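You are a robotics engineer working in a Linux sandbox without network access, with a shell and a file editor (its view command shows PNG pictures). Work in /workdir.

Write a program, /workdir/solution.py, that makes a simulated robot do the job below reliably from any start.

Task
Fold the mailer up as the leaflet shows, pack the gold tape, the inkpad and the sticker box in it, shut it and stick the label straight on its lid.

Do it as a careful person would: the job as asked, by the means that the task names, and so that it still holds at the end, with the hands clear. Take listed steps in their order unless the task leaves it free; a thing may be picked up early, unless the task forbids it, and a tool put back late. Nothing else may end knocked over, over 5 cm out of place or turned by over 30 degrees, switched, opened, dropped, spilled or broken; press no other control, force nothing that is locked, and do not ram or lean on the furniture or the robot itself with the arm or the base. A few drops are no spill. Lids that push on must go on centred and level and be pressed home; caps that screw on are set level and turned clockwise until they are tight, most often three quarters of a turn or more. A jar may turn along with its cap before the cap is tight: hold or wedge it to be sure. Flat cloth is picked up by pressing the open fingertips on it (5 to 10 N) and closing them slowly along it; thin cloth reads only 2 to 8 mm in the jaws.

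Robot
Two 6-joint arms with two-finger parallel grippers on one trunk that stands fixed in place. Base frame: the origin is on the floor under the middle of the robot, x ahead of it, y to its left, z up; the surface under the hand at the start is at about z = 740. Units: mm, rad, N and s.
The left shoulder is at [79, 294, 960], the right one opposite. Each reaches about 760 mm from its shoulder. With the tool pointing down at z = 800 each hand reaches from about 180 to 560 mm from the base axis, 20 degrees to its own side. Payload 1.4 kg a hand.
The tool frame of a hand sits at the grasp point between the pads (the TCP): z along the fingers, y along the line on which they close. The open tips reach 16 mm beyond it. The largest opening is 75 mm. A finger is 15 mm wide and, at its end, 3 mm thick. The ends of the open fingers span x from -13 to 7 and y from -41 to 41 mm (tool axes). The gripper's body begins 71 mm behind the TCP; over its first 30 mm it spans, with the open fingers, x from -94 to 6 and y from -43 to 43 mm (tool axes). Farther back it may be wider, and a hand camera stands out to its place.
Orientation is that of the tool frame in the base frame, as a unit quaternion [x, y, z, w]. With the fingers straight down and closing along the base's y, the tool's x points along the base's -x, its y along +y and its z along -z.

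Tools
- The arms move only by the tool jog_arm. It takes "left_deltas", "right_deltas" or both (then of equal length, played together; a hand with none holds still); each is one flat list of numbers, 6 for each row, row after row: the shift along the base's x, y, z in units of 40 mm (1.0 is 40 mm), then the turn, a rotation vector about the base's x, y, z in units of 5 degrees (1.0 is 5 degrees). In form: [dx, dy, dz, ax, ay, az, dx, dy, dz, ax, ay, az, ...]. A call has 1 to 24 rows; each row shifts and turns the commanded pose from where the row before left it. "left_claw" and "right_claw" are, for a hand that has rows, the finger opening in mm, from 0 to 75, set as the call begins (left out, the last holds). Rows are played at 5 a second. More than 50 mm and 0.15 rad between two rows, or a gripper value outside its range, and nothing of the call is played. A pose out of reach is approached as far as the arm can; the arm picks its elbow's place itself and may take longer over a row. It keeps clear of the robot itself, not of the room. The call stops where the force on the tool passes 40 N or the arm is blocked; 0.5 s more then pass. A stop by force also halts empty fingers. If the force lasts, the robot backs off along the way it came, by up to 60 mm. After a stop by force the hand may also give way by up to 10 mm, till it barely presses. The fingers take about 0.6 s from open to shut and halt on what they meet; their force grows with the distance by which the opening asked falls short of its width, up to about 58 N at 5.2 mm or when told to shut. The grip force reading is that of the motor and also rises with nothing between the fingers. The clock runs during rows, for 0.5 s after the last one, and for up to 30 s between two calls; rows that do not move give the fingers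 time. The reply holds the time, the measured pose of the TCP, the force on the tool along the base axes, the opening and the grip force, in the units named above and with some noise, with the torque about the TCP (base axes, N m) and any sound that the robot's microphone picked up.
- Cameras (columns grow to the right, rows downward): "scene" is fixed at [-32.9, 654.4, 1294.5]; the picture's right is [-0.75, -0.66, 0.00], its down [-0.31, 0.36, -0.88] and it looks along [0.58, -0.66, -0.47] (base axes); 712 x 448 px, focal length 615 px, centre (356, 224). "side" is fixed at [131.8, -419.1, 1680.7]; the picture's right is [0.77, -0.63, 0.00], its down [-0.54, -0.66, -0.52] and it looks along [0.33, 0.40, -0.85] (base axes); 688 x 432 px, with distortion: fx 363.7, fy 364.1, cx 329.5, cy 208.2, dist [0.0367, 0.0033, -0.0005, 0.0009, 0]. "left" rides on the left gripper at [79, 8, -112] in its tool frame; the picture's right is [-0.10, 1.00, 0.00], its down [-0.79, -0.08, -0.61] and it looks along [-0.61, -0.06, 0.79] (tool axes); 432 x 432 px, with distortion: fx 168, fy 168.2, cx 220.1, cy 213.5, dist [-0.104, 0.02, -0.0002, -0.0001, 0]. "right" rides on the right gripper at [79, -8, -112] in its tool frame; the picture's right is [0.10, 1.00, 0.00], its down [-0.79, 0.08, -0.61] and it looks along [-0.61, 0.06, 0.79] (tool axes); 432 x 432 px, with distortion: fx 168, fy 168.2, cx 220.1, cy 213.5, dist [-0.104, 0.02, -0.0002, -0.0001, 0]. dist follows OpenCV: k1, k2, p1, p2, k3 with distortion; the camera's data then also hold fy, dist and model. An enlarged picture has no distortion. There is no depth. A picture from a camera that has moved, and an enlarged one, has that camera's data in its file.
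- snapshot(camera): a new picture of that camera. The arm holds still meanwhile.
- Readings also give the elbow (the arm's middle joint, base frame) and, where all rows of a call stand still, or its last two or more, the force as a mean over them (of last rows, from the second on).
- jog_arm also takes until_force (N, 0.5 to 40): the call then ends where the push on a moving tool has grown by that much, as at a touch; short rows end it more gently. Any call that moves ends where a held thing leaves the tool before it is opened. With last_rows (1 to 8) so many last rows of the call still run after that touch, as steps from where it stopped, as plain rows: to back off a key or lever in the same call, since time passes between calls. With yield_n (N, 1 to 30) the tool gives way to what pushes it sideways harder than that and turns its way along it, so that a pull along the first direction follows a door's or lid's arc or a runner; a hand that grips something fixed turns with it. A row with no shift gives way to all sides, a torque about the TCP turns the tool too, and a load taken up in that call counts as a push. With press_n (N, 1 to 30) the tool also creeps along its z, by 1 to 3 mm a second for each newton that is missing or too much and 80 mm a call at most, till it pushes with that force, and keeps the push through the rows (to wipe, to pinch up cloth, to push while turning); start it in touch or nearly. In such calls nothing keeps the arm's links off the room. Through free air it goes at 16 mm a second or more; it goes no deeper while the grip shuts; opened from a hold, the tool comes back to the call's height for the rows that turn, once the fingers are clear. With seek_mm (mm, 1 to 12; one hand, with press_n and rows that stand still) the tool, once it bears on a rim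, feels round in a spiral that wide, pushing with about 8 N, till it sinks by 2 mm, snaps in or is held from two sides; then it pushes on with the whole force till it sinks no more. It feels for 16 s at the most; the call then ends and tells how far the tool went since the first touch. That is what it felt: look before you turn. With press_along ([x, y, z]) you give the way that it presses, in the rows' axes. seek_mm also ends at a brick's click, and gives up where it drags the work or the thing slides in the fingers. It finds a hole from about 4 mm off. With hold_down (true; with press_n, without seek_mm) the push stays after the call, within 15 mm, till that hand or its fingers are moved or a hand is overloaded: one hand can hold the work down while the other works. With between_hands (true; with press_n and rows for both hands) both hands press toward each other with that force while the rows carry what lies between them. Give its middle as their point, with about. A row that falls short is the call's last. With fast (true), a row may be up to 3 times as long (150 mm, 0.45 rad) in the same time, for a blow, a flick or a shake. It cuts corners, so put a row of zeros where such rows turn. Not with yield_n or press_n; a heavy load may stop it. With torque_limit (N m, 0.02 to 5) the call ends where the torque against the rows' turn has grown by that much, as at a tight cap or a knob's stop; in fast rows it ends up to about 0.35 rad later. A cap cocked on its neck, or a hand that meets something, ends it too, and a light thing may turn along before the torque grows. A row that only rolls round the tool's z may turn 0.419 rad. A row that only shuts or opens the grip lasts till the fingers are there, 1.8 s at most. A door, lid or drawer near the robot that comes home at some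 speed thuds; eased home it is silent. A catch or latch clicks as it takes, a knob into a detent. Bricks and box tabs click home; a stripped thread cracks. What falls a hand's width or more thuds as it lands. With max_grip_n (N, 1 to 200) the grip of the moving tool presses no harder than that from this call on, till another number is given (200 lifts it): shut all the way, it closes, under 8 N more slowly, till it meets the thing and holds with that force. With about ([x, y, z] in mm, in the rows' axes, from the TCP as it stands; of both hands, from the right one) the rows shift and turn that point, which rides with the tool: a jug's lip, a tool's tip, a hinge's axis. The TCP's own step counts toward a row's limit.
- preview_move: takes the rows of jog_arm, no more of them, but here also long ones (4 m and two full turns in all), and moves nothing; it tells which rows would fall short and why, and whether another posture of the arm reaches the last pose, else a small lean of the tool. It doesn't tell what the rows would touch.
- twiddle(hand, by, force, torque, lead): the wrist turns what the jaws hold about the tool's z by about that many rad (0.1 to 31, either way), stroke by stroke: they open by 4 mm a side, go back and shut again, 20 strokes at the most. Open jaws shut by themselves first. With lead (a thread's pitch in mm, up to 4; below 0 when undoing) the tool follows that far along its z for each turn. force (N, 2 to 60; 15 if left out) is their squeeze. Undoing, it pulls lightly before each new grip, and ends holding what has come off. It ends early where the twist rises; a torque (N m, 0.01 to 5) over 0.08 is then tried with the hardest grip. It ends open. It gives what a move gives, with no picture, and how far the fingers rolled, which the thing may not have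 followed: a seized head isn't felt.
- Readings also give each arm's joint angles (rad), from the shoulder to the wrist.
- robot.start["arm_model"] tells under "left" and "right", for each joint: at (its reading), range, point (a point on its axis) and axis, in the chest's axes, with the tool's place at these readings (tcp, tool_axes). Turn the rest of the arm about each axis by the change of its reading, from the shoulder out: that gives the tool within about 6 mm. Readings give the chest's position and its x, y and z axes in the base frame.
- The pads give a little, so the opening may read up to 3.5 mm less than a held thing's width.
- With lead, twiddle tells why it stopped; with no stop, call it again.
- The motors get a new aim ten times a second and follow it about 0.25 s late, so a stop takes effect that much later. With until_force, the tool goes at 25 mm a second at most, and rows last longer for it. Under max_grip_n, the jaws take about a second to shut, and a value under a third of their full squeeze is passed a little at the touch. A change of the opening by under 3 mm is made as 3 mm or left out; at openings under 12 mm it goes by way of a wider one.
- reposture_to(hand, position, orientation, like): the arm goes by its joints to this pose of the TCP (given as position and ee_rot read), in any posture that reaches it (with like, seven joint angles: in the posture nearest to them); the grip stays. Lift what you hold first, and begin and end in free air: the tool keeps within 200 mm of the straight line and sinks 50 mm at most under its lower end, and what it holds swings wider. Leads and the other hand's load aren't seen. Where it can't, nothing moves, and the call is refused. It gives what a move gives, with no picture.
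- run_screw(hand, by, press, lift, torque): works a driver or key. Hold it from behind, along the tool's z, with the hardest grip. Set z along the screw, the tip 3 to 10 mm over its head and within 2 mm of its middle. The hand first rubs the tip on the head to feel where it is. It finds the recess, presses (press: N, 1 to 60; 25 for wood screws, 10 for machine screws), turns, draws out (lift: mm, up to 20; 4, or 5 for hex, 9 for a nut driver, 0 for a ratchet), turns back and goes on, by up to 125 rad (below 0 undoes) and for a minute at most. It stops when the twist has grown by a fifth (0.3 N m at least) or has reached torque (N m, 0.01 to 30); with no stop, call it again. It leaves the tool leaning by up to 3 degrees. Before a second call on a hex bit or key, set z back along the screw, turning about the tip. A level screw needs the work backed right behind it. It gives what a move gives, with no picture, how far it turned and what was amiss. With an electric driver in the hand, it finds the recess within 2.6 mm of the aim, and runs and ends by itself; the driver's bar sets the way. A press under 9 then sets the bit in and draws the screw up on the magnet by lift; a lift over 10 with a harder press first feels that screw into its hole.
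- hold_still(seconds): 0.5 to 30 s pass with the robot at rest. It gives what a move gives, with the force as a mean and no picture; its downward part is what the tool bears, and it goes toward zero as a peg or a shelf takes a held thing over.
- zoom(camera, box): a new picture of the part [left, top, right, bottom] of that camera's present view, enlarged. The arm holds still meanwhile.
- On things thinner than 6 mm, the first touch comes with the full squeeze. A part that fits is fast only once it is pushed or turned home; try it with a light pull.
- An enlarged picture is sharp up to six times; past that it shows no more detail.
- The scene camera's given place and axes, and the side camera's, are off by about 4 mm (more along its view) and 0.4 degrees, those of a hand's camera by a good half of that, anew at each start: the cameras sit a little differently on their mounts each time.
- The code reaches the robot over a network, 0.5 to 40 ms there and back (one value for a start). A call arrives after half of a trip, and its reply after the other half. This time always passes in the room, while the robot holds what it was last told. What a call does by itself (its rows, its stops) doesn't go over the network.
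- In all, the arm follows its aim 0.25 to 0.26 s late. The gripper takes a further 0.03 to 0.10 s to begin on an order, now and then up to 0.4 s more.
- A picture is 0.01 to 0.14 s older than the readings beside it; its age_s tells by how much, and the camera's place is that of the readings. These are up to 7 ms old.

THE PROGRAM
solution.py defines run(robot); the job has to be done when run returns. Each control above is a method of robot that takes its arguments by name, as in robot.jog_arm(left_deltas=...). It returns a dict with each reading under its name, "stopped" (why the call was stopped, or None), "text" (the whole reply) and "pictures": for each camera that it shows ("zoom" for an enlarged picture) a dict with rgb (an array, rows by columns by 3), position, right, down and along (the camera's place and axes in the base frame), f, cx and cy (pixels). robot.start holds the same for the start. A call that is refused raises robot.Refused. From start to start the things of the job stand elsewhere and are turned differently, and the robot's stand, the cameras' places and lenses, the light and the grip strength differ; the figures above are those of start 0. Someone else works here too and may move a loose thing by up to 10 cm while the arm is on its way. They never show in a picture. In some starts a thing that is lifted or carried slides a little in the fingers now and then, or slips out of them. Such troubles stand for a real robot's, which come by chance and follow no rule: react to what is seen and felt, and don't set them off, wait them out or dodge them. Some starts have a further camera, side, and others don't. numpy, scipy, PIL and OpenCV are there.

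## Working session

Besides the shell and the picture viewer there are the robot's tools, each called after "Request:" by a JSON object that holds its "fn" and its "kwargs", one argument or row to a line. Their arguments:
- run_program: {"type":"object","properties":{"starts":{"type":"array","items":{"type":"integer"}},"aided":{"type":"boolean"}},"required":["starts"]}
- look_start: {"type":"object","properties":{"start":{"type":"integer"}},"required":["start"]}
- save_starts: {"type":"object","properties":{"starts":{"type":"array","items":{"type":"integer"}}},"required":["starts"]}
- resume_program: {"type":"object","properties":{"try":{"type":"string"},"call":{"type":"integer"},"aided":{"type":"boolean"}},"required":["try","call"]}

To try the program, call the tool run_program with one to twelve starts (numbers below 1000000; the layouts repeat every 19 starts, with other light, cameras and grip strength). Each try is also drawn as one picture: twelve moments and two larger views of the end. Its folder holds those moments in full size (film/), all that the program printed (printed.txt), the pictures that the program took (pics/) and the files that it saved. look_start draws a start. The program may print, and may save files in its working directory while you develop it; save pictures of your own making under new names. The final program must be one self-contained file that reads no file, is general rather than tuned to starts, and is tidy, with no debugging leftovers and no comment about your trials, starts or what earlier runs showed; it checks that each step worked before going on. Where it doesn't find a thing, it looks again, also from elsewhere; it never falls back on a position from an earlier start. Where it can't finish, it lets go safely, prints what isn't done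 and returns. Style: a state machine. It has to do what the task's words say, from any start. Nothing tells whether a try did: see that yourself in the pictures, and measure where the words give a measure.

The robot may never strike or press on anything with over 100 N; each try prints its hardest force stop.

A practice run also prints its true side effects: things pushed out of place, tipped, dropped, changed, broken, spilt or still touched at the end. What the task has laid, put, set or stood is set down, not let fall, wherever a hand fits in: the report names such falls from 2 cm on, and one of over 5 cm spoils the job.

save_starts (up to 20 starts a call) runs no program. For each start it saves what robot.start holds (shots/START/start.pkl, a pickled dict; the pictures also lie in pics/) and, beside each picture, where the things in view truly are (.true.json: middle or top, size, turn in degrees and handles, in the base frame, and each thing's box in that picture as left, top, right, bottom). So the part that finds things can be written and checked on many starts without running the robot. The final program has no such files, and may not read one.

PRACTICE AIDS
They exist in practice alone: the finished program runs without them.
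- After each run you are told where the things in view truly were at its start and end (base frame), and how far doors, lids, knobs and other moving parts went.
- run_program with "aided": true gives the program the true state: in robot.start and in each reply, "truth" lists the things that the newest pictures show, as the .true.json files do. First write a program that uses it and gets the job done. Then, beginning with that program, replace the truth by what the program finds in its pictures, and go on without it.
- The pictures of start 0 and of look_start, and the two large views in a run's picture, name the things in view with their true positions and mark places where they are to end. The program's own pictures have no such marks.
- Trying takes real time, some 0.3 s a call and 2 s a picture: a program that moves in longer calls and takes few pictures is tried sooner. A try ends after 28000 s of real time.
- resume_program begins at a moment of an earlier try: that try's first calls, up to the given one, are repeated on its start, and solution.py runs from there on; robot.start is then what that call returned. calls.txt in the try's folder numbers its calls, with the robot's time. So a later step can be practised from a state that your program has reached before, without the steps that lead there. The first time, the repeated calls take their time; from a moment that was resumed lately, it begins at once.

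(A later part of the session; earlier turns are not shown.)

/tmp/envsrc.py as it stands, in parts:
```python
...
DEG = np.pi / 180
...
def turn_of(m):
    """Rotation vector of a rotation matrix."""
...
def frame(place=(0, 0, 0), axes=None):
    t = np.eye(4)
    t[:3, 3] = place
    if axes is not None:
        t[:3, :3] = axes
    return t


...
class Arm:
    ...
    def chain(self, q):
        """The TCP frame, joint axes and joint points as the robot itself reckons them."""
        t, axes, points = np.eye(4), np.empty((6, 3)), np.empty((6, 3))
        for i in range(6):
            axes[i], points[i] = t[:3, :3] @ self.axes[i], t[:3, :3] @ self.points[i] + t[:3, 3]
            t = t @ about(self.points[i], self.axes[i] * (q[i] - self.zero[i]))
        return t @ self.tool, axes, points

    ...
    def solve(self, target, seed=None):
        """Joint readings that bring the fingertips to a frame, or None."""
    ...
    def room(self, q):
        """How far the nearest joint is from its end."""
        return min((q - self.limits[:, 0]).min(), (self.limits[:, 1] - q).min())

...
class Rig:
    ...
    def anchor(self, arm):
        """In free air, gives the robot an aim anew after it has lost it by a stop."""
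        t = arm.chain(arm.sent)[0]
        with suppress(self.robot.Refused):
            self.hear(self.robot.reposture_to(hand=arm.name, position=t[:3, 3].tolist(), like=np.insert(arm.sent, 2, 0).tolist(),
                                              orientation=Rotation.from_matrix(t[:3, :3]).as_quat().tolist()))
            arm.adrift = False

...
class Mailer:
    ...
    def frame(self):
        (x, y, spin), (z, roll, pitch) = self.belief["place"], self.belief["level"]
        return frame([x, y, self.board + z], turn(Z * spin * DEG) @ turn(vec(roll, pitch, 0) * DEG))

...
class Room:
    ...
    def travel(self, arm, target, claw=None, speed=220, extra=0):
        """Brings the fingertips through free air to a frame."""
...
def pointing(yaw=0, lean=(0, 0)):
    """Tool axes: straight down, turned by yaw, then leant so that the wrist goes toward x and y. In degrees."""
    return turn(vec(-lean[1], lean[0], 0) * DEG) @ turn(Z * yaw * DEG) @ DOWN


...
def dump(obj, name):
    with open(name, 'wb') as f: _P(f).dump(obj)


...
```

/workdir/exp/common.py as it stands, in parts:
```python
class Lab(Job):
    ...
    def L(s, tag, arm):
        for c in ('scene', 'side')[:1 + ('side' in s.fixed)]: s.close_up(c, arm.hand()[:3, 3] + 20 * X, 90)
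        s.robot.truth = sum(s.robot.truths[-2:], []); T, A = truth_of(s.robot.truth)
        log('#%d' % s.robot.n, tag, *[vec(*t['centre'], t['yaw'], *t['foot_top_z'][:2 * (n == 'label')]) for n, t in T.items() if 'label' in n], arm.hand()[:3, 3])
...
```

```bash
cd /workdir; cat src/i_finish.py
```

```text
# ---------------------------------------------------------------- packing, shutting and labelling

LID_TOP = 52.5


class Finishing(Folding):
    """The steps that fill the box, shut it and label it."""

    @staticmethod
    def round_thing(foot, yaw, lean):
        """The hand frame with level jaws round a low thing that stands at a point."""
        t = frame(foot, turn(yaw * DEG * Z) @ pointing(0, (-lean, 0)))
        return shifted(t @ frame(-6 * X), 3 * Z) @ frame((9 - lean / 12) * vec(np.cos(lean * DEG), 0, -np.sin(lean * DEG)))

    def plan_pick(self, arm, name):
        """Grips one of the goods across its flats, leaning the hand as far as the reach calls for."""
        thing = self.room.blocks[name]
        foot = carry(thing.frame, -GOODS_HEIGHT / 2 * Z)
        ahead = np.arctan2(*(foot - arm.points[0])[1::-1]) / DEG
        square = name != "gold tape"

        def keys_for(yaw, lean, width):
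            t = self.round_thing(foot, yaw, lean)
            return [Key(shifted(t, 28 * Z), width), Key(t, width), Key(shifted(t, 68 * Z), GOODS[name])]

        yaws = ahead + wrapped(heading(thing.frame) / DEG - ahead, 10) + np.arange(-90, 61, 10)
        askew = abs(wrapped(yaws - heading(thing.frame) / DEG, 90)) * square
        options = [(off / 7 + abs(yaw - ahead + 20) / 60 + abs(lean - 18) / 12 + (28 - spare) / 6, (yaw, lean, GOODS[name] + spare))
                   for yaw, off in zip(yaws, askew) if off < 35 for lean in (0, 10, 18, 24, 30, 35, 39, 43) for spare in (28, 18)]
        return self.room.choose(arm, keys_for, sorted(options), (name, "board"), self.room.other(arm), 5)

    def slot(self, name, taken):
        """The first free place for one of the goods in a row across the box."""
        places = np.arange(-70, 71 - GOODS[name]) + GOODS[name] / 2
        return max(places, key=lambda y: min([8] + [abs(y - at) - (GOODS[name] + GOODS[other]) / 2 for other, at in taken.items()]))

    def plan_lay(self, arm, name, lean, slot):
        """Lowers one of the goods into its slot. The hand may lean a little less than when it took hold."""
        def keys_for(x, y, yaw, tip):
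            foot = carry(self.mailer.frame, [x, y, CARD - 1 + GOODS[name] / 2 * np.sin(tip * DEG)])
            t = self.round_thing(foot, yaw + heading(self.mailer.frame) / DEG, lean - tip)
            return [Key(shifted(t, up * Z), GOODS[name] + 8) for up in (66, 30, 0)]

        options = around((-3, 3, 1, 1), (slot, 4, 2, 1), (-90, 8, 1, 1), (np.clip(lean - 30, 0, 8), 4, 0, 2))
        return self.room.choose(arm, keys_for, options, ("floor", "board", *GOODS), enough=3)

    def turn_box(self):
        """Turns the box end on to the arm that packs, whose wrist then passes the lid. The far goods go in first."""
        arm, other = self.rig.arms
        self.seek(arm, GOODS)
        self.stand_by(arm)
        leans, slots = {name: self.plan_pick(arm, name).option[1] for name in GOODS}, {}
        self.order = sorted(GOODS, key=leans.get, reverse=True)
        for name in self.order:
            slots[name] = self.slot(name, slots)
        self.grip_front(other, self.place_for(lambda: [self.plan_lay(arm, name, leans[name], slots[name]) for name in GOODS], 40)[0])
        self.ungrip(other)
        self.park(other)
        self.look(arm, other, slid=5)

    def is_packed(self, name):
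        x, y, _ = carry(inverse(self.mailer.frame), self.room.blocks[name].frame[:3, 3])
        if abs(x) < 45 and abs(y) < 80:
            self.packed[name] = y
        return name in self.packed

    def sight(self, arm, name):
        """Hovers over one of the goods till that is seen to stay in its place."""
        for _ in range(4):
            before = self.room.blocks[name].frame[:3, 3]
            plan = self.plan_pick(arm, name)
            self.room.travel(arm, plan.keys[-1].frame, 75)
            if not self.find(name, [self.close_up(arm.name, before, 130)], before, 45):
                self.seek(arm, [name])
            elif np.linalg.norm(self.room.blocks[name].frame[:3, 3] - before) < 20:
                return
        raise Trouble("the %s is not where it was seen" % name)

    def check_hold(self, arm, name):
        if arm.width < 10:
            arm.cargo = []
            raise Trouble("the %s has slipped out of the fingers" % name)

    def pick(self, arm, name):
        self.sight(arm, name)
        plan = self.plan_pick(arm, name)
        self.reach(plan)
        self.rig.settle(arm, within=2, tries=2)
        self.follow(plan, plan.keys[1:2], 35, 1)
        self.rig.grip(arm, 0, 7, max_grip_n=14)
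        thing, self.lean = self.room.blocks.pop(name), plan.option[1]
        arm.cargo = [(inverse(plan.keys[1].frame) @ thing.frame, *thing.solid())]
        self.rig.move(arm, plan.keys[2].frame, speed=80)
        log(name, 'width', arm.width, vec(*plan.option))  #DEV
        self.check_hold(arm, name)

    def lay(self, arm, name):
        slot = self.slot(name, self.packed)
        self.room.travel(arm, self.plan_lay(arm, name, self.lean, slot).keys[0].frame, speed=150)
        self.check_hold(arm, name)
        self.look(arm, slid=3)
        plan = self.plan_lay(arm, name, self.lean, slot)
        self.room.travel(arm, plan.keys[0].frame, speed=60)
        self.rig.settle(arm, within=1.5, tries=2)
        self.rig.move(arm, plan.keys[-1].frame, speed=40, rest=1)
        self.W(arm, 0)  #DEV
        self.check_hold(arm, name)
        place = arm.hand() @ arm.cargo.pop()[0]
        self.room.blocks[name] = Block(place, (GOODS[name], GOODS[name], GOODS_HEIGHT), 2)
        self.rig.grip(arm, GOODS[name] + 12, max_grip_n=200)
        self.rig.move(arm, plan.keys[0].frame, speed=60)
        self.find(name, [self.close_up(arm.name, place[:3, 3], 110)], place[:3, 3], 30)

    def pack(self):
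        """Puts the next of the goods in the box."""
        arm, name = self.left, next(name for name in self.order if name not in self.packed)
        if not arm.cargo:
            if name not in self.room.blocks:
                self.peer_in(arm, name) or self.seek(arm, [name])
            if self.is_packed(name):
                return
            self.pick(arm, name)
        self.lay(arm, name)
        if not self.is_packed(name):
            raise Trouble("the %s is not in the box" % name)

    def peer_in(self, arm, name):
        """Looks for one of the goods in the box."""
        middle = self.mailer.frame[:3, 3]
        self.room.travel(arm, shifted(self.plan_lay(arm, name, 5, 35).keys[0].frame, 25 * Z), 75)
        return self.find(name, [self.close_up(arm.name, middle, 140)], middle, 80)

    def lid_key(self, arm, name, x, y, out, width, push=(0, 0, 0), **angles):
        """The hand astride the lid or its flap, with these at some angles."""
        now = {**self.mailer.angles(), **angles}
        pitch = 90 - now["back"] - now["lid"] - now["flap"] * (name == "flap")
        return Key(self.pose(arm, self.spot(arm, name, angles, x, y), -90, 0, out, pitch=pitch), width, self.toward(arm, push), angles)

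    def plan_wing(self, arm):
        """Twists a wing square in the jaws, as a push would bend the lid instead, then pushes it on with one finger."""
        name, start = arm.name + " wing", self.mailer.angle(arm.name + " wing")

        def keys_for(out, x, twisted):
            def swung(angle):
                frames = panel_frames(self.mailer.frame, {**self.mailer.angles(), name: angle})
                return frames[name] @ inverse(frames["lid"]) @ self.lid_key(arm, "lid", x, 111, out, 0).frame

            def key(angle, width=0, away=0):
                return Key(swung(angle) @ frame(-away * Z), width, angles={name: angle})

            def push(angle, force):
                corner = carry(swung(angle), [-6.5, arm.side * CARD / 2, 0])
                t = frame(corner, swung(twisted)[:3, :3]) @ frame([6.5, -arm.side * 15, 0])
                way = 0.7 * (angle - 90) * DEG
                return Key(t, 30, self.toward(arm, force * vec(np.sin(way), -np.cos(way), 0)), {name: angle})

            return [key(start, 30, 40), key(start, 30), *map(key, np.linspace(start, twisted, 5)),
                    *(push(angle, 3.4) for angle in np.linspace(twisted + 5, 146, 5)), push(110, 2), key(twisted, 30), key(twisted, 30, 40)]

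        return self.room.choose(arm, keys_for, around((50, 5, 1, 2), (154, 6, 1, 1), (82, 8, 1, 0)), (name,), enough=4)

    def plan_ending(self):
        """All the work that is done after the box has been moved for the last time."""
        (left, right), (end, out) = self.rig.arms, self.corner
        with self.mailer.supposing({"flap": 81, "lid": 7, "right wing": 88}):
            works = [self.plan_shut(left)]
        with self.mailer.supposing({"flap": 89, "lid": 89, "right wing": 88}):
            stick = self.plan_stick(right, end, out)
            works += [stick, self.plan_dabs(left, [(3, -5 * end)], stick.shapes[4:])]
        return works + [self.plan_twist(right)]

    def gauge_wing(self, arm):
        self.gauge([arm.name + " wing"], [30, arm.side * 80, 105], *self.rig.arms)
        return self.mailer.angle(arm.name + " wing")

    def fold_wing(self, arm):
        name, other = arm.name + " wing", self.rig.other(arm)
        for good in GOODS:
            self.room.blocks.pop(good, None)
        self.stand_by(arm)
        if self.mailer.angle(name) > 60 and self.gauge_wing(arm) >= 78:
            return
        self.corner = self.plan_peel(self.right, self.room.blocks["label"].frame).option[:2]
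        place = self.place_for(lambda: [self.plan_wing(arm)] + (self.plan_ending() if arm is self.right else []))[0]
        with self.mailer.supposing({"place": place}):
            shapes = self.plan_wing(arm).shapes
        self.grip_front(other, place, shapes)
        self.reach(self.plan_wing(arm))
        self.look(arm, other, slid=4)
        plan = self.plan_wing(arm)
        self.reach(plan)
        self.rig.settle(arm, within=1.5, tries=2)
        self.follow(plan, plan.keys[1:3], 50, 2)
        self.follow(plan, plan.keys[3:7], 70)
        self.S('twisted', arm)  #DEV
        self.drive(plan, plan.keys[7:12], 8)
        self.robot.hold_still(seconds=8)
        self.S('held', arm)  #DEV
        self.follow(plan, plan.keys[12:], 70)
        self.ungrip(other)
        self.stand_by(other)
        self.belief.loosen("lid", 4)
        self.mailer.expect(name, 80, 20)
        self.look(arm, other, slid=5)
        self.gauge_wing(arm)
        self.check_angle(name, 78)

    def place_box(self):
        """Moves the box if the rest of the work cannot be done where it stands."""
        with suppress(Trouble):
            if min(work.merit for work in self.plan_ending()) > -2:
                return
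        arm, other = self.rig.arms[::1 if self.belief["place"][1] > 0 else -1]
        self.stand_by(other)
        self.grip_front(arm, self.place_for(self.plan_ending)[0])
        self.ungrip(arm)
        self.stand_by(arm)
        self.look(arm, other, slid=5)

    def plan_twist(self, arm):
        """Takes the flap by its edge and turns it over, while pressing the box on the board."""
        def keys_for(y, out, most):
            def key(angle, width, push=(0, 0, 0)):
                return self.lid_key(arm, "flap", 224, y, out, width, push, flap=angle)

            first = key(self.mailer.angle("flap"), 36)
            return [first._replace(frame=first.frame @ frame(-40 * Z)), first, first._replace(width=0),
                    *(key(angle, 0, (2.2, 0, -4)) for angle in np.linspace(first.angles["flap"] + 8, most, 5))]

        return self.room.choose(arm, keys_for, around((40, 8, 1, 1), (36, 6, 3, 2), (79, 5, 2, 0)), ("flap",), enough=4)

    def twist_flap(self):
        """The hand that holds the flap tells better than the pictures how the lid then stands."""
        arm = self.right
        plan = self.approach(lambda: self.plan_twist(arm))
        crease = inverse(plan.keys[-1].frame) @ self.lid_key(arm, "lid", 202.3, 40, 0, 0).frame
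        self.follow(plan, plan.keys[1:3], 60, 3)
        self.follow(plan, plan.keys[3:], 70, 1)
        self.mailer.expect("flap", plan.keys[-1].angles["flap"] - 2, 4)
        self.belief.loosen("lid", 4)
        self.look(arm, self.rig.other(arm), slid=5)
        self.check_grip(arm)
        self.belief["lid"][0] += self.swung("lid", self.lid_key(arm, "lid", 202.3, 40, 0, 0).frame, arm.hand() @ crease)
        log('lid by hand %.1f' % self.mailer.angle("lid"))  #DEV

    def plan_shut(self, arm):
        """Pushes the flap on down with one open finger, pinches it against the lid and cranks that over the box."""
        start, lid = self.mailer.angle("flap"), self.mailer.angle("lid")

        def keys_for(y, out, most):
            keys = []
            for angle in np.linspace(start, 108, 3):
                t = self.pose(arm, self.spot(arm, "flap", {"flap": angle}, 224, y, 0), -90, 0, out, pitch=-lid)
                t = self.against(t, 0, "flap", {"flap": angle})[0] @ frame(arm.side * 17 * Y)
                keys.append(Key(t, 34, self.toward(arm, (1.5, 0, -6.5)) * (angle > start), {"flap": angle}))
            keys.insert(0, keys[0]._replace(frame=shifted(keys[0].frame, 15 * Z)))
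            for angle in (lid, *np.linspace(lid + 6, most, 5)):
                x, push = (191, (0.5, 0, -6)) if angle == lid else (186, (0, 0, -4))
                key = self.lid_key(arm, "lid", x, y, out, 26, push, flap=125, lid=angle)
                keys.append(key._replace(frame=key.frame @ frame(-arm.side * (26 - CARD) / 2 * Y)))
            return keys + [keys[-1]._replace(frame=keys[-1].frame @ frame(-38 * Z), push=0 * Z)]

        return self.room.choose(arm, keys_for, around((25, 8, 2, 2), (30, 5, 2, 3), (66, 2, 1, 0)), ("flap", "lid"), enough=4)

    def plan_press(self, arm, angle, others):
        """Takes over the lid with the closed fingertips and presses it down."""
        def keys_for(y, yaw, out):
            def key(lid, push, above=0):
                t = self.pose(arm, self.spot(arm, "lid", {"lid": lid}, 180, y, 0), yaw, 5, out)
                return Key(shifted(self.against(t, 0, "lid", {"lid": lid})[0], above * Z), 0, -push * Z, {"lid": lid})

            return [key(angle, 0, 18), key(angle, 0), key(angle + 4, 3), key(90, 5)]

        return self.room.choose(arm, keys_for, around((45, 8, 2, 3), (-45, 20, 2, 2), (25, 5, 2, 3)), ("lid", "flap"), others, 6)

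    def shut(self):
        """Takes the bent flap over from the other hand and brings the lid down with the flap inside the front wall."""
        arm, other = self.rig.arms
        plan = self.plan_shut(arm)
        self.reach(plan)
        self.follow(plan, [plan.keys[1], plan.keys[1]._replace(push=self.toward(arm, (0.5, 0, -4)))], 30, 1)
        self.rig.press(other, np.zeros(3), rows=2)
        self.rig.grip(other, 28)
        self.rig.withdraw(other, 50)
        self.S('handed', arm)  #DEV
        self.follow(plan, plan.keys[2:4], 30, 1)
        self.S('108', arm)  #DEV
        self.follow(plan, plan.keys[4:5], 30, 1)
        self.S('118', arm)  #DEV
        before = self.mailer.frame
        self.mailer.expect("flap", 122, 15)
        self.stand_by(other)
        self.look(other, arm, slid=6)
        if gap(before, self.mailer.frame)[0] > 14:
            raise Trouble("the box has slid from under the finger")
        self.check_angle("flap", 98)
        self.follow(plan, plan.keys[5:-1], 60, 1)
        self.S('cranked')  #DEV
        angle = plan.keys[-1].angles["lid"]
        self.mailer.expect("lid", angle, 4)
        self.look(other, slid=6)
        press = self.plan_press(other, self.mailer.angle("lid"), self.room.other(other))
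        self.reach(press)
        self.follow(press, press.keys[1:3], 25)
        self.S('taken over')  #DEV
        self.rig.press(arm, np.zeros(3))
        self.rig.withdraw(arm, 70, speed=40)
        self.S('out')  #DEV
        self.follow(press, press.keys[3:], 20, 2)
        self.S('down')  #DEV
        self.rig.press(other, -12 * Z, rest=10)
        self.S('pressed')  #DEV
        self.let_go(other)
        self.rig.withdraw(other, 0, 60)
        for name in ("lid", "flap"):
            self.mailer.expect(name, 89, 3)
        self.look(arm, other, slid=6)
        self.check_angle("lid", 83)

    @staticmethod
    def on_corner(arm, end, out, dip, shift=(0, 0, 0)):
        """In a label's frame, the hand that holds one of its near corners, bent up by dip."""
        axes = turn(-90 * DEG * Y) @ pointing(-90 * arm.side, (0, arm.side * out))
        return frame([-9.3, 37 * end, 0], turn(dip * DEG * Y)) @ frame(vec(-9.4, 0, 0) + shift, axes)

    def plan_peel(self, arm, label):
        """Takes a corner that overhangs the feeder and rolls it up, so that the label peels off along its length."""
        def keys_for(end, out, dip):
            deeper, lower = 18.7 * (1 - np.cos(min(dip, 44) * DEG)), max(0, 18.7 * np.sin(dip * DEG) - 8)
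            keys = [Key(label @ self.on_corner(arm, end, out, dip, shift), 26)
                    for shift in ((-30, 0, -lower), (deeper, 0, -lower), (deeper, 0, 0))]
            for roll, y, z in ((0, 0, 0), (16, 0, 1), (28, 3, 12), (28, 12, 32), (28, 24, 52), (28, 34, 70), (20, 36, 88)):
                peeled = frame([0, -end * y, z]) @ about(26 * end * Y, end * roll * DEG * X)
                keys.append(Key(label @ peeled @ self.on_corner(arm, end, out, dip), 0))
            return keys

        return self.room.choose(arm, keys_for, around((1, 2, 1, 0), (20, 10, 4, 1), (23, 6, 0, 5)), ("label",), enough=5)

    def peel_label(self):
        arm, near = self.right, self.room.blocks["label"].frame[:3, 3]
        self.stand_by(self.left)
        self.hover(arm, near + [-10, 0, 75], 10, 15)
        if not self.find("label", [self.close_up(arm.name, near, 110)], near, 40):
            self.seek(arm, ["label"])
        plan = self.plan_peel(arm, self.room.blocks["label"].frame)
        self.reach(plan)
        self.rig.settle(arm, within=1.5, tries=2)
        self.follow(plan, plan.keys[1:3], 30, 1)
        self.rig.settle(arm, within=1.5, tries=2)
        self.follow(plan, plan.keys[3:4], 30, 3)
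        for key in plan.keys[4:]:
            self.follow(plan, [key], 25, 1)
            log('peel lag %.0f' % gap(arm.hand(), arm.goal())[0])  #DEV
            if gap(arm.hand(), arm.goal())[0] > 26:
                raise Trouble("the label does not peel off")
        self.corner = plan.option[:2]
        del self.room.blocks["label"]
        arm.cargo = [(inverse(self.on_corner(arm, *self.corner, 0)), *hull((-25, -28, 28, -43, 43), (2, -28, 28, -43, 43)))]
        self.L('peeled', arm)  #DEV

    def plan_stick(self, arm, end, out, askew=np.eye(4)):
        """Sets the label's far edge on the lid, lowers the rest round that edge and draws the finger out from under it."""
        label = self.mailer.frame @ frame(LID_TOP * Z) @ inverse(askew)

        def keys_for(dip):
            keys = [Key(label @ frame(up * Z) @ about(28 * X, tilt * DEG * Y) @ about(37 * end * Y, -end * tilt / 5 * DEG * X)
                        @ self.on_corner(arm, end, out, dip - tilt), 0) for up, tilt in ((30, dip), (9, dip), (0, dip), (0, dip / 2), (0, 0))]
            free = label @ self.on_corner(arm, end, out, dip, (0, 0, 6))
            return keys + [Key(free, 12), Key(shifted(free, self.toward(arm, (-30, 0, 3))), 12)]

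        return self.room.choose(arm, keys_for, around((22, 4, 0, 5)), ("lid", "flap", "front"), enough=5)

    def plan_dabs(self, arm, spots, others):
        """Presses on some spots of the lid with the closed fingertips."""
        def keys_for(yaw, out):
            return [Key(self.pose(arm, vec(x, arm.side * y, LID_TOP + up), yaw, -3, out), 0, -push * Z)
                    for k, (x, y) in enumerate(spots) for up, push in ((7 if k else 30, 0), (2, 0), (0, 4), (0, 4), (7, 0))]

        return self.room.choose(arm, keys_for, around((-80, 20, 0, 3), (8, 8, 1, 3)), ("lid",), others, 8)

    def stick_label(self):
        (other, arm), (end, out) = self.rig.arms, self.corner
        self.reach(self.plan_stick(arm, end, out))
        self.stand_by(other)
        self.look(other, slid=2)
        self.close_up(other.name, carry(self.mailer.frame, 90 * Z), 80)
        arm.cargo = []
        plan = self.plan_stick(arm, end, out)
        self.follow(plan, plan.keys[1:2], 30)
        self.rig.settle(arm)
        self.L('hover', arm)  #DEV
        self.follow(plan, plan.keys[2:5], 15, 1)
        self.L('laid', arm)  #DEV
        dab = self.plan_dabs(other, [(3, -5 * end)], plan.shapes[4:])
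        self.reach(dab)
        self.follow(dab, dab.keys[1:4], 25, 1)
        self.L('dabbed', arm)  #DEV
        self.follow(plan, plan.keys[5:6], 30, 2)
        self.L('open', arm)  #DEV
        self.follow(plan, plan.keys[6:], 15, 1)
        self.L('out', arm)  #DEV
        self.stand_by(other)
        self.stand_by(arm)
        for spots in np.split(lattice((19, -19, 3), (-35 * end, 35 * end, 6)), 3):
            self.look(arm, other, slid=3)
            dab = self.plan_dabs(other, spots, self.room.other(other))
            self.reach(dab)
            self.follow(dab, dab.keys, 40)
        self.stand_by(other)
        for hand in self.rig.arms: self.close_up(hand.name, carry(self.mailer.frame, 54 * Z), 110)
        self.L('end', arm)  #DEV
```

```bash
cd /workdir; for n in 42 53; do echo "#### $n"; cut -c1-260 runs/094_start$n/log.txt | tail -n +8 | head -32; done
```

```text
#### 42
#24 label 0.95 [1.3,-0.5,-0]
== arrange 27 t 33
placed [261.6,-25.1,1] edge 6
shove plan 625 [-47,176,0] 2
plan plan_shove r [85.2,8] room -5 trunk 2
   ! 29 left hand out of reach, approached as far as the arm can: row 18 (row 18: the arm would meet the robot's body; short by 8.0 mm and 0.07 rad)
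second way: <run_path>.Trouble: a move was out of reach travel:1290 play:428 send:352 fall_short:377
   ! 30 left hand out of reach, approached as far as the arm can: row 5 (row 5: the arm would meet the robot's body; short by 4.0 mm and 0.035 rad)
#33 saw 0.86   at [262,-26,1] err [-0.1,0.4,0]
   ! 34 left hand out of reach, approached as far as the arm can: row 1 (row 1: the arm would meet the robot's body; short by 10.0 mm and 0.035 rad)
   ! 35 left hand out of reach, approached as far as the arm can: row 1 (row 1: the arm would meet the robot's body; short by 15.0 mm and 0.07 rad)
   ! 36 left hand out of reach, approached as far as the arm can: row 1 (row 1: the arm would meet the robot's body; short by 14.0 mm and 0.07 rad)
   ! 37 left hand out of reach, approached as far as the arm can: row 1 (row 1: the arm would meet the robot's body; short by 18.0 mm and 0.035 rad)
TROUBLE <run_path>.Trouble: a move was out of reach arrange:1798 shove:1720 follow:1361 glide:443 play:428 send:352 fall_short:377
#49 saw 0.80   at [262,-26,1] err [-0.2,0.2,0]
== arrange1 49 t 69
placed [261.8,-25.8,1] edge 6
shove plan 625 [-47,176,0] 2
plan plan_shove r [85.2,8] room -5 trunk 2
   ! 51 left hand out of reach, approached as far as the arm can: row 17 (row 17: the arm would meet the robot's body; short by 3.0 mm and 0.035 rad)
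#55 saw 0.86   at [262,-26,1] err [-0.6,-0.3,0]
   ! 56 left hand out of reach, approached as far as the arm can: row 1 (row 1: the arm would meet the robot's body; short by 9.0 mm and 0.122 rad)
   ! 58 left hand out of reach, approached as far as the arm can: row 1 (row 1: the arm would meet the robot's body; short by 11.0 mm and 0.087 rad)
   ! 59 left hand out of reach, approached as far as the arm can: row 1 (row 1: the arm would meet the robot's body; short by 10.0 mm and 0.087 rad)
   ! 60 left hand out of reach, approached as far as the arm can: row 1 (row 1: the arm would meet the robot's body; short by 15.0 mm and 0.087 rad)
TROUBLE <run_path>.Trouble: a move was out of reach arrange:1798 shove:1720 follow:1361 glide:443 play:428 send:352 fall_short:377
#72 saw 0.80   at [262,-26,1] err [-0.5,-0,0.1]
== arrange2 72 t 101
placed [261.5,-26,1.1] edge 6
shove plan 627 [-47,176,0] 2
plan plan_shove r [85.2,8] room -5 trunk 2
   ! 74 left hand out of reach, approached as far as the arm can: row 18 (row 18: the arm would meet the robot's body; short by 4.0 mm and 0.052 rad)
#### 53
#24 label 0.93 [1.5,1,0]
== arrange 27 t 31
placed [317.9,71.9,-0.1] edge 8
shove plan 324 [72,134.7,0] 2
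#32 saw 0.93   at [318,72,0] err [-0.5,0.2,-0.1]
touch down 2
expect [323.2,57.8,-5.5]
#41 saw 0.91   at [320,61,-3] err [-0.6,-0.4,0.2]
placed [319.4,60.6,-2.8] edge 12
== raise_walls 41 t 54
   ! 43 left hand out of reach, approached as far as the arm can: row 21 (row 21: the arm would meet the robot's body; short by 4.0 mm and 0.035 rad)
#45 saw 0.88   at [320,61,-3] err [-0.5,-0.4,0.2]
   ! 46 left hand out of reach, approached as far as the arm can: row 1 (row 1: the arm would meet the robot's body; short by 4.0 mm and 0.035 rad)
#50 saw 0.90   at [320,61,-3] err [-0.4,-0.2,0.2]
#56 saw 0.88   at [320,61,-3] err [-0.5,-0.8,0.2]
   ! 57 left hand out of reach, approached as far as the arm can: row 1 (row 1: the arm would meet the robot's body; short by 7.0 mm and 0.07 rad)
   ! 58 left hand out of reach, approached as far as the arm can: row 1 (row 1: the arm would meet the robot's body; short by 7.0 mm and 0.087 rad)
   ! 59 left hand out of reach, approached as far as the arm can: row 1 (row 1: the arm would meet the robot's body; short by 6.0 mm and 0.087 rad)
   ! 60 left hand out of reach, approached as far as the arm can: row 1 (row 1: the arm would meet the robot's body; short by 6.0 mm and 0.087 rad)
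   ! 61 left hand out of reach, approached as far as the arm can: row 1 (row 1: the arm would meet the robot's body; short by 19.0 mm and 0.087 rad)
TROUBLE <run_path>.Trouble: a move was out of reach raise_walls:1808 flick:1456 follow:1361 glide:443 play:428 send:352 fall_short:377
#73 saw 0.94   at [320,60,-3] err [-0.8,-0.5,0.2]
== arrange1 73 t 126
placed [319.2,59.5,-2.8] edge 12
== raise_walls1 73 t 126
   ! 75 left hand out of reach, approached as far as the arm can: row 18 (row 18: the arm would meet the robot's body; short by 7.0 mm and 0.035 rad)
#78 saw 0.90   at [320,60,-3] err [-0.8,-0.6,0.2]
   ! 79 left hand out of reach, approached as far as the arm can: row 1 (row 1: the arm would meet the robot's body; short by 13.0 mm and 0.07 rad)
#84 saw 0.90   at [320,60,-3] err [-0.7,-0.4,0.2]
#90 saw 0.90   at [320,60,-3] err [-0.4,-0.4,0.2]
   ! 91 left hand out of reach, approached as far as the arm can: row 1 (row 1: the arm would meet the robot's body; short by 13.0 mm and 0.052 rad)
   ! 92 left hand out of reach, approached as far as the arm can: row 1 (row 1: the arm would meet the robot's body; short by 20.0 mm and 0.087 rad)
```

```bash
cd /workdir; cat exp/e30.py exp/prev.py; cat tools/build.py tools/env.py; cat src/dev.py; cat tools/drys.sh
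```

```text
def experiment(s, rig, L, R):
    rnd = np.random.default_rng(1); out = []
    s.room.travel(L, frame([300, 260, 900], pointing(-70, (-5, 5))), 30); rig.anchor(L)
    for place, p, yaw, back, o in [((323, -12, 3), (111, 15, 40), -100, 0, 37), ((420, 0, 3), (107, 15, 40), -90, 0, 43), ((370, -100, -13), (103, -15, 40), -100, 0, 31),
                                   ((405, 20, 0), (-52, 50, 60), -90, 0, 25), ((405, 20, 0), (0, 60, 70), 0, 24, 10), ((405, 20, 0), (0, 45, 80), -45, 5, 25)]:
        with s.mailer.supposing({'place': place}): t = s.pose(R, vec(*p), yaw, back, o)
        s.room.travel(R, t, 40); rig.anchor(R); H = Shape(R, R.sent, 40); n = 0
        while n < 70:
            with s.mailer.supposing({'place': place}):
                if n < 40: t = s.pose(L, rnd.uniform((-130, -40, 0), (-20, 70, 170)), rnd.uniform(-105, -70), rnd.uniform(-10, 25), rnd.uniform(-12, 15))
                else: t = s.pose(L, rnd.uniform((-100, -60, 0), (100, 70, 150)), rnd.uniform(-105, 40), rnd.uniform(-25, 35), rnd.uniform(-10, 40))
            q = L.solve(t)
            if q is None or not -25 < Shape(L, q, 30).apart(H) < 22: continue
            a, b = L.chain(L.sent)[0], L.chain(q)[0]; n += 1
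            r = s.robot.preview_move(left_deltas=[float(x) for x in np.r_[(b - a)[:3, 3] / 40, turn_of(b[:3, :3] @ a[:3, :3].T) / (5 * DEG)]])
            out.append((R.sent.copy(), L.sent.copy(), q, r['text']))
    dump((s, out), 'prev.pkl')
exec(open('/workdir/tools/env.py').read())
def parts(a,b):
    out=[]
    for A,B,t in ((a,b,'L'),(b,a,'R')):
        off=np.cumsum([0]+[len(s) for s in SKINS])
        for k,(T,pl,_) in enumerate(A.solids):
            P=pl@inverse(T);d=(P[:,:3]@B.skin.T+P[:,3:]).max(0);i=d.argmin();out.append((round(d[i]),t+'solid%d'%k,'skin%d'%(np.searchsorted(off,i,'right')-1)))
        d=np.linalg.norm(B.skin[:,None]-A.balls,axis=2)-BALL_RADII;i,j=np.unravel_index(d.argmin(),d.shape);out.append((round(d[i,j]),t+'ball%d'%j,'skin%d'%(np.searchsorted(off,i,'right')-1)))
    d=np.linalg.norm(a.balls[:,None]-b.balls,axis=2)-84;i,j=np.unravel_index(d.argmin(),d.shape);out.append((round(d[i,j]),'Lball%d'%i,'Rball%d'%j))
    return sorted(out)[0]
s,out=load(sorted(glob.glob('runs/*/prev.pkl'))[-1]);L,R=s.rig.arms
def ik(t,q):
    for _ in range(20):
        T,ax,pt=L.chain(q);m=np.r_[t[:3,3]-T[:3,3],200*turn_of(t[:3,:3]@T[:3,:3].T)];J=np.vstack([cross(ax,T[:3,3]-pt).T,200*ax.T]);q=q+np.linalg.solve(J.T@J+np.eye(6),J.T@m)
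    return q
B=[];Fr=[]
for qr,q0,q,text in out:
    m=re.search(r'other arm; short by ([\d.]+) mm',text);a,b=L.chain(q0)[0],L.chain(q)[0]
    if m: sh=1-float(m[1])/gap(a,b)[0];B.append((qr,ik(blend(a,b,sh),q)))
    elif 'short' not in text: Fr.append((qr,q))
if __name__=='__main__':
    print(len(B),len(Fr),len(out));print(out[0][3][:300])
    for nm,S in (('boundary',B),('free',Fr)):
        G={}
        for qr,q in S:
            p=parts(Shape(L,q,30),Shape(R,qr,40));G.setdefault(p[1:],[]).append(p[0])
        print(nm)
        for k in sorted(G): print(' ',*k,len(G[k]),*np.percentile(G[k],[0,50,100]).round().astype(int))
#!/usr/bin/env python3
"""build.py exp/file.py [checkpoint.pkl]  -> solution.py for an experiment"""
import sys,glob,base64,zlib
src=''.join(open(f).read() for f in sorted(glob.glob('/workdir/src/[a-z]_*.py')))+open('/workdir/src/dev.py').read()+open('/workdir/exp/common.py').read()+'\n\n'+open('/workdir/exp/prim.py').read()+'\n\n'+open(sys.argv[1]).read()
res=base64.b64encode(zlib.compress(open(sys.argv[2],'rb').read())).decode() if len(sys.argv)>2 else ''
open('/workdir/solution.py','w').write(src+f'\nRESUME = {res!r}\n')
compile(src,'solution.py','exec')
import glob,sys
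_src=''.join(open(f).read() for f in sorted(glob.glob('/workdir/src/[a-z]_*.py')))+open('/workdir/src/dev.py').read()+open('/workdir/exp/common.py').read()
open('/tmp/envsrc.py','w').write(_src)
exec(compile(_src,'/tmp/envsrc.py','exec'),globals())
def load(f): return undump(open(f,'rb').read(),None)
def lastrun(): return sorted(glob.glob('/workdir/runs/*/'))[-1]
def tile(ims,cols,out='/tmp/m.png'):
    H=max(i.shape[0] for i in ims);W=max(i.shape[1] for i in ims);M=np.zeros((H*((len(ims)+cols-1)//cols),W*cols,3),'u1')
    for k,i in enumerate(ims):M[k//cols*H:k//cols*H+i.shape[0],k%cols*W:k%cols*W+i.shape[1]]=i
    cv2.imwrite(out,M)
def start_of(n):
    st=pickle.load(open(f'/workdir/shots/{n}/start.pkl','rb'));T={}
    for f in glob.glob(f'/workdir/shots/{n}/pics/*.true.json'):
        d=json.load(open(f))
        for t in (d if isinstance(d,list) else d['things']): T[t['name']]=t
    return st,T
fr = lambda t: frame(t['centre'], turn(Z * (t['yaw'] + 90) * DEG))


# ================================================================ DEV ONLY
import pickle, base64, zlib, time, traceback, json
np.set_printoptions(precision=1, suppress=True, linewidth=220)
TN = {"front": "front wall", "back": "back wall", "lid": "lid", "flap": "tuck flap"}
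for _s in ("left ", "right "):
    TN.update({_s + "front ear": _s + "front ear", _s + "back ear": _s + "back ear", _s + "wing": _s + "lid wing",
               _s + "outer": _s + "outer wall", _s + "top": _s + "wall top", _s + "inner": _s + "inner wall"})
SHORT = {n: (''.join(w[0] for w in n.split()).upper() if ' ' in n else n) for n in HINGES}


class Tap:
    """Counts calls, keeps the last truth, prints unusual replies."""
    def __init__(self, robot, n=0):
        self._r, self.n, self.start, self.Refused = robot, n, robot.start, robot.Refused
        self.truth = robot.start.get('truth') or []
        self.t = 0; self.truths = []
    def __getattr__(self, name):
        if name.startswith('__'): raise AttributeError(name)
        def call(**kw):
            r = getattr(self._r, name)(**kw)
            self.n += 1
            if r.get('truth'): self.truth = r['truth']
            if name in ('zoom', 'snapshot'): self.truths.append(r.get('truth') or [])
            self.t = r.get('time', self.t)
            if name not in ('zoom', 'snapshot', 'preview_move'):
                self.last = r
                for line in r['text'].split('\n'):
                    if not line.startswith(('time', 'left_', 'right_', 'chest', 'left joints allow', 'right joints allow', 'stops so far')):
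                        log('   !', self.n, line[:150])
            return r
        return call


def truth_of(tr):
    T = {t['name']: t for t in tr}
    return T, {n: T['mailer ' + TN[n]]['now'] for n in TN if 'mailer ' + TN[n] in T}


def overlay(view, mailer, name, scale=2):
    im = cv2.resize(view.rgb.astype('u1')[:, :, ::-1], None, fx=scale, fy=scale, interpolation=cv2.INTER_CUBIC)
    if hasattr(view, 'marks'):
        for p, o, f in zip(*view.marks):
            cv2.circle(im, tuple(np.round((p + .5) * scale - .5).astype(int).tolist()), 1, (0, 255, 0) if f and abs(o) < 1 else (0, 0, 255), -1)
    cv2.imwrite(name, im)


class _P(pickle.Pickler):
    def persistent_id(self, o):
        if isinstance(o, Tap): return 'tap'
        if isinstance(o, type) and globals().get(o.__name__) is o and o.__module__ == Tap.__module__: return 'cls:' + o.__name__


def dump(obj, name):
    with open(name, 'wb') as f: _P(f).dump(obj)


def undump(data, tap):
    import io
    u = pickle.Unpickler(io.BytesIO(data)); u.persistent_load = lambda p: tap if p == 'tap' else globals()[p[4:]]
    return u.load()


def log(*a):
    t = ' '.join(np.array2string(x, precision=1, separator=',').replace(' ', '').replace('.,', ',').replace('.]', ']') if isinstance(x, np.ndarray) else str(x) for x in a)
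    if DRY or 'envsrc' in log.__code__.co_filename: print(t)
    else:
        with open('log.txt', 'a') as f: f.write(t + '\n')


def trace():
    return traceback.format_exc().split("\n")[-2][:200] + ' ' + ' '.join(f'{f.name}:{f.lineno}' for f in traceback.extract_tb(__import__("sys").exc_info()[2])[1:])
DRY = False
#!/bin/bash
# drys.sh layouts...: dry runs, two at a time, filtered
F='^touch down\|^back [0-9]\|^plan hover\|^expect\|^shove plan\|^gauge\|^peel lag\|^[a-z ]* width'
echo $@ | tr ' ' '\n' | xargs -P2 -I{} sh -c "/workdir/tools/dry.py {} > /tmp/dry_{} 2>&1"
for i in $@; do echo "== $i"; grep -v "$F" /tmp/dry_$i | cut -c1-200 | awk '!s[$0]++' | head -${N:-22} | tr '\n' '|'; echo; done
```

```bash
cd /workdir; for n in 49 46; do echo "#### $n"; cut -c1-230 runs/094_start$n/log.txt | tail -n +9 | head -48; done
```

```text
#### 49
== arrange 27 t 33
placed [322.2,-11.2,3.3] edge 8
plan plan_hold r [103,45,-90,37] room -2 aim 1
== raise_walls 27 t 33
   ! 29 left hand out of reach, approached as far as the arm can: row 23 (row 23: the arm would meet the robot's body; short by 4.0 mm and 0.017 rad)
#32 saw 0.95   at [323,-12,3] err [-0.9,0.2,0.3]
plan plan_hold r [103,45,-90,37] room -2 aim 1
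#38 saw 0.94   at [323,-12,3] err [-0.6,0.2,0.3]
#45 saw 0.91   at [323,-12,3] err [-0.5,0.7,0.4]
#66 flicked front=5 back=41 [337,-11,788,3,41]
#68 saw 0.92 front=1 back=10 back=10(-0) at [324,-12,3] err [-2.1,0.5,0.1]
TROUBLE <run_path>.Trouble: the card is not in the jaws raise_walls:1815 check_grip:1749
#82 saw 0.93   at [323,-12,3] err [-1.1,-0.3,-0]
== arrange1 82 t 155
placed [321.9,-12.3,3] edge 8
plan plan_hold r [103,45,-90,37] room -1 aim 1
== raise_walls1 82 t 155
#86 saw 0.89   at [323,-12,3] err [-0.8,-0.4,-0]
#92 saw 0.89   at [323,-12,3] err [-0.7,-0.2,-0]
#98 saw 0.81 back=4 back=4(-1) at [323,-12,3] err [0.3,-1,0]
#119 flicked front=4 back=43 LO=2 RO=3 [338,-10,789,3,44]
#121 saw 0.92 front=1 back=12 back=12(-1) at [325,-11,3] err [-1.8,-0.4,-0.2]
   ! 132 stopped in row 5 (left hand): the held thing left the tool; the commanded pose is now the measured one
#137 saw 0.94 front=24 back=33  at [360,-7,1] err [-2.4,-0.6,0]
TROUBLE <run_path>.Trouble: the card is not in the jaws raise_walls:1831 check_grip:1749
#150 saw 0.95   at [356,-6,3] err [-2.2,-1.7,-0.5]
== arrange2 150 t 297
placed [353.8,-7.7,2.5] edge 41
no plan plan_hold r [(-28.0, ('aim', 1), [103.0, 15.0, -90.0, 31.0])] (-8.0, ('work', 13), [103.0, 45.0, -90.0, 31.0])
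shove plan 220 [-102.3,-28,0] 1
#155 saw 0.92   at [356,-6,3] err [-2.2,-1.7,-0.5]
touch down 2
expect [362.7,-12.2,5.2]
#164 saw 0.93 RO=0  at [363,-8,5] err [-2.1,-0.6,0.3]
placed [360.9,-8.6,5.3] edge 46
no plan plan_hold r [(-37.0, ('aim', 1), [103.0, 15.0, -90.0, 31.0])] (-12.0, ('aim', 1), [103.0, 15.0, -90.0, 43.0])
shove plan 153 [-102.3,-28,0] 2
#169 saw 0.93   at [363,-8,5] err [-2.3,-0.5,0.3]
touch down 2
expect [385.3,3.5,3.2]
#178 saw 0.92 LO=0  at [385,-2,5] err [-2,-0.4,-0.5]
placed [383,-2.4,4.5] edge 69
no plan plan_hold r [(-33.0, ('aim', 1), [103.0, 15.0, -90.0, 31.0])] (-10.0, ('work', 14), [103.0, 15.0, -90.0, 43.0])
shove plan 161 [-102.3,76,0] 1
#184 saw 0.92   at [385,-2,5] err [-2,-1.3,-0.5]
touch down 2
expect [388.7,1.5,1.5]
#193 saw 0.91   at [386,-2,4] err [-0.9,-1.9,-0.3]
#### 46
== arrange 27 t 33
placed [316.9,127,0.2] edge 8
shove plan 386 [30,197.5,0] 2
no plan plan_shove r [(-inf, ('reach', 0), [-2.0, 0.0])] (-inf, ('reach', 0), [18.0, 28.0])
#32 saw 0.95   at [315,128,0] err [0.8,0.2,0.2]
expect [322.2,111.2,-3.9]
#40 saw 0.94   at [318,107,-2] err [1.7,0,0.4]
placed [319.7,107,-1.6] edge 13
== raise_walls 40 t 56
#45 saw 0.94   at [318,107,-2] err [0.6,0.8,0.3]
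#50 saw 0.93   at [318,107,-2] err [1.2,-0.3,0.3]
#58 saw 0.89   at [318,107,-2] err [0.8,-0.1,0.4]
   ! 69 left hand out of reach, approached as far as the arm can: row 1 (row 1: the arm would meet the robot's body; short by 6.0 mm and 0.052 rad)
   ! 74 left hand out of reach, approached as far as the arm can: row 3 (row 3: the arm would meet the robot's body; short by 7.0 mm and 0.017 rad)
   ! 88 left hand out of reach, approached as far as the arm can: row 1 (row 1: the arm would meet the robot's body; short by 8.0 mm and 0.017 rad)
   ! 89 left hand out of reach, approached as far as the arm can: row 1 (row 1: the arm would meet the robot's body; short by 8.0 mm and 0.017 rad)
   ! 90 left hand out of reach, approached as far as the arm can: row 1 (row 1: the arm would meet the robot's body; short by 6.0 mm and 0.017 rad)
TROUBLE <run_path>.Trouble: the card's edge slips off the finger raise_walls:1808 flick:1467
#121 saw 0.95   at [318,106,-2] err [1.3,-1.6,0.2]
== arrange1 121 t 190
placed [319.3,104.4,-1.8] edge 12
== raise_walls1 121 t 190
#125 saw 0.93   at [318,106,-2] err [1.1,-0.1,0.2]
#130 saw 0.92   at [318,106,-2] err [1.2,-0.1,0.2]
#136 saw 0.89   at [318,106,-2] err [1.5,1,0.5]
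#172 flicked front=5 back=43 [333,106,790,-2,44]
#174 saw 0.91 front=1 back=12 back=12(-0) at [319,106,-2] err [0.2,0.5,-0]
#188 saw 0.89 front=98 back=36  at [323,104,-3] err [1.4,-1.7,-0.5]
place [355,110,-12] 2.5
#196 saw 0.46 front=66 front=66(82) at [338,109,-15] err [-1.8,-0.4,-0.2]
== front_wall 196 t 348
#200 saw 0.57 front=59 front=59(69) at [329,110,-13] err [2.1,-0.1,-0.2]
#206 saw 0.53 front=55  at [315,115,-8] err [5.9,-5.2,0.9]
#216 bent 147 F 2.1  [315,115,753,-8,0]
#220 saw 0.73  front=54(85) LFE=-0(-5) RFE=-0(-5) at [315,115,-8] err [1.8,-1.4,-0]
== back_wall 220 t 394
#239 saw 0.85 lid=6  at [308,114,-9] err [1.6,-1.3,-0.2]
#244 overbent back=138 lid=-10 LW=2 RBE=-4 [306,115,753,-11,0]
#253 saw 0.92 lid=1  at [310,115,-8] err [1.1,-1.3,0]
== left_ears 253 t 457
place None -inf
no plan plan_bend l [(-66.0, ('trunk', 0), [0.0, 0.0, 0.0])] (-32.0, ('trunk', 0), [12.0, -5.0, 6.0])
TROUBLE <run_path>.Trouble: the left hand has no room for this fold_ears:2049 place_for:1929 plan_works:2043 plan_ear:1970 plan_bend:1504 choose:1191
#267 saw 0.95   at [310,115,-8] err [1,-1.7,0]
== left_ears1 267 t 496
place None -inf
no plan plan_bend l [(-66.0, ('trunk', 0), [0.0, 0.0, 0.0])] (-29.0, ('trunk', 0), [12.0, -5.0, 6.0])
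TROUBLE <run_path>.Trouble: the left hand has no room for this fold_ears:2049 place_for:1929 plan_works:2043 plan_ear:1970 plan_bend:1504 choose:1191
```

```bash
cd /workdir; cat > exp/e31.py <<'E'
def experiment(s, rig, L, R):
    rnd = np.random.default_rng(1); out = []
    s.room.travel(R, frame([330, -420, 950], pointing(50, (0, 0))), 30); rig.anchor(R)
    s.room.travel(L, frame([380, 150, 900], pointing(-40, (0, 0))), 30); rig.anchor(L); n = 0
    while n < 420:
        if n < 120: t = frame([330, rnd.uniform(-60, 220), rnd.uniform(752, 870)], pointing(rnd.uniform(-105, -75), (rnd.uniform(-25, 5), rnd.uniform(-8, 35))))
        else: t = frame([350, rnd.uniform(-80, 420), rnd.uniform(752, 900)], pointing(rnd.uniform(-140, 90), (rnd.uniform(-35, 15), rnd.uniform(-20, 45))))
        q = L.solve(t)
        if q is None: continue
        a, b = L.chain(L.sent)[0], L.chain(q)[0]; n += 1
        r = s.robot.preview_move(left_deltas=[float(x) for x in np.r_[(b - a)[:3, 3] / 40, turn_of(b[:3, :3] @ a[:3, :3].T) / (5 * DEG), [-0.3, 0, 0, 0, 0, 0] * 21]])
        out.append((q, r['text']))
    dump((s, out), 'body.pkl')
E
tools/build.py exp/e31.py
```

```text
(no output)
```

Request:
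{"fn": "run_program", "kwargs": {
  "starts": [42],
  "aided": true
}}

```text
start 42: the program ran to its end; ended at 21 s after 424 calls; force stops 0; side effects: none; picture: runs/095_start42/film.png
truly, at the start (base frame, mm): mailer middle [262.0, -26.0, 753.0], turned -89.0 degrees; gold tape middle [516.0, 193.0, 760.0], turned 162.0 degrees; mailer inside top [266.0, -26.0, 755.0], turned -89.0 degrees; inkpad middle [422.0, 306.0, 760.0], turned -100.0 degrees; sticker box middle [480.0, 290.0, 760.0], turned 177.0 degrees; label middle [371.0, -314.0, 827.0], turned -89.0 degrees; mailer right outer wall middle [264.0, -142.0, 753.0], turned to 0.0 degrees (shut 90.0, open 0.0); mailer right wall top middle [265.0, -171.0, 753.0], turned to -0.0 degrees (shut 90.0, open 0.0); mailer right front ear middle [188.0, -137.0, 753.0], turned to -0.0 degrees (shut 90.0, open 0.0); mailer right back ear middle [340.0, -134.0, 753.0], turned to 0.0 degrees (shut 90.0, open 0.0); mailer front wall middle [185.0, -27.0, 753.0], turned to 0.0 degrees (shut 90.0, open 0.0); mailer back wall middle [339.0, -25.0, 753.0], turned to -0.0 degrees (shut 90.0, open 0.0); mailer right inner wall middle [265.0, -199.0, 753.0], turned to -0.0 degrees (shut 90.0, open 0.0); blue project board middle [335.0, -25.0, 746.0], turned -89.0 degrees; mailer right lid wing middle [417.0, -121.0, 753.0], turned to 0.0 degrees (shut 90.0, open 0.0); mailer lid middle [415.0, -23.0, 753.0], turned to -0.0 degrees (shut 90.0, open 0.0)
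truly, at the end (base frame, mm): mailer middle [262.0, -26.0, 753.0], turned -89.0 degrees; gold tape middle [516.0, 193.0, 760.0], turned 162.0 degrees; mailer inside top [266.0, -26.0, 755.0], turned -89.0 degrees; inkpad middle [422.0, 306.0, 760.0], turned -100.0 degrees; sticker box middle [480.0, 290.0, 760.0], turned 177.0 degrees; label middle [371.0, -314.0, 827.0], turned -89.0 degrees; mailer left back ear middle [336.0, 85.0, 753.0], turned to 0.0 degrees (shut 90.0, open 0.0); mailer left lid wing middle [414.0, 74.0, 753.0], turned to 0.0 degrees (shut 90.0, open 0.0); mailer left inner wall middle [259.0, 148.0, 753.0], turned to -0.0 degrees (shut 90.0, open 0.0); mailer left wall top middle [260.0, 120.0, 753.0], turned to -0.0 degrees (shut 90.0, open 0.0); mailer left outer wall middle [260.0, 91.0, 753.0], turned to 0.0 degrees (shut 90.0, open 0.0); label feeder middle [426.0, -313.0, 789.0], turned -89.0 degrees; mailer lid middle [415.0, -23.0, 753.0], turned to -0.0 degrees (shut 90.0, open 0.0); mailer back wall middle [339.0, -25.0, 753.0], turned to -0.0 degrees (shut 90.0, open 0.0); blue project board middle [335.0, -25.0, 746.0], turned -89.0 degrees; mailer tuck flap middle [486.0, -22.0, 753.0], turned to -0.0 degrees (shut 90.0, open 0.0)
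truly, parts that move: mailer right outer wall turns from 90 (shut) to 0 (open) degrees: 0 at the start, 0 to 0 on the way, 0 at the end; mailer right wall top turns from 90 (shut) to 0 (open) degrees: -0 at the start, -0 to -0 on the way, -0 at the end; mailer right front ear turns from 90 (shut) to 0 (open) degrees: -0 at the start, -0 to -0 on the way, -0 at the end; mailer right back ear turns from 90 (shut) to 0 (open) degrees: 0 at the start, 0 to 0 on the way, 0 at the end; mailer front wall turns from 90 (shut) to 0 (open) degrees: 0 at the start, 0 to 0 on the way, 0 at the end; mailer back wall turns from 90 (shut) to 0 (open) degrees: -0 at the start, -0 to -0 on the way, -0 at the end; mailer right inner wall turns from 90 (shut) to 0 (open) degrees: -0 at the start, -0 to -0 on the way, -0 at the end; mailer right lid wing turns from 90 (shut) to 0 (open) degrees: 0 at the start, 0 to 0 on the way, 0 at the end
```

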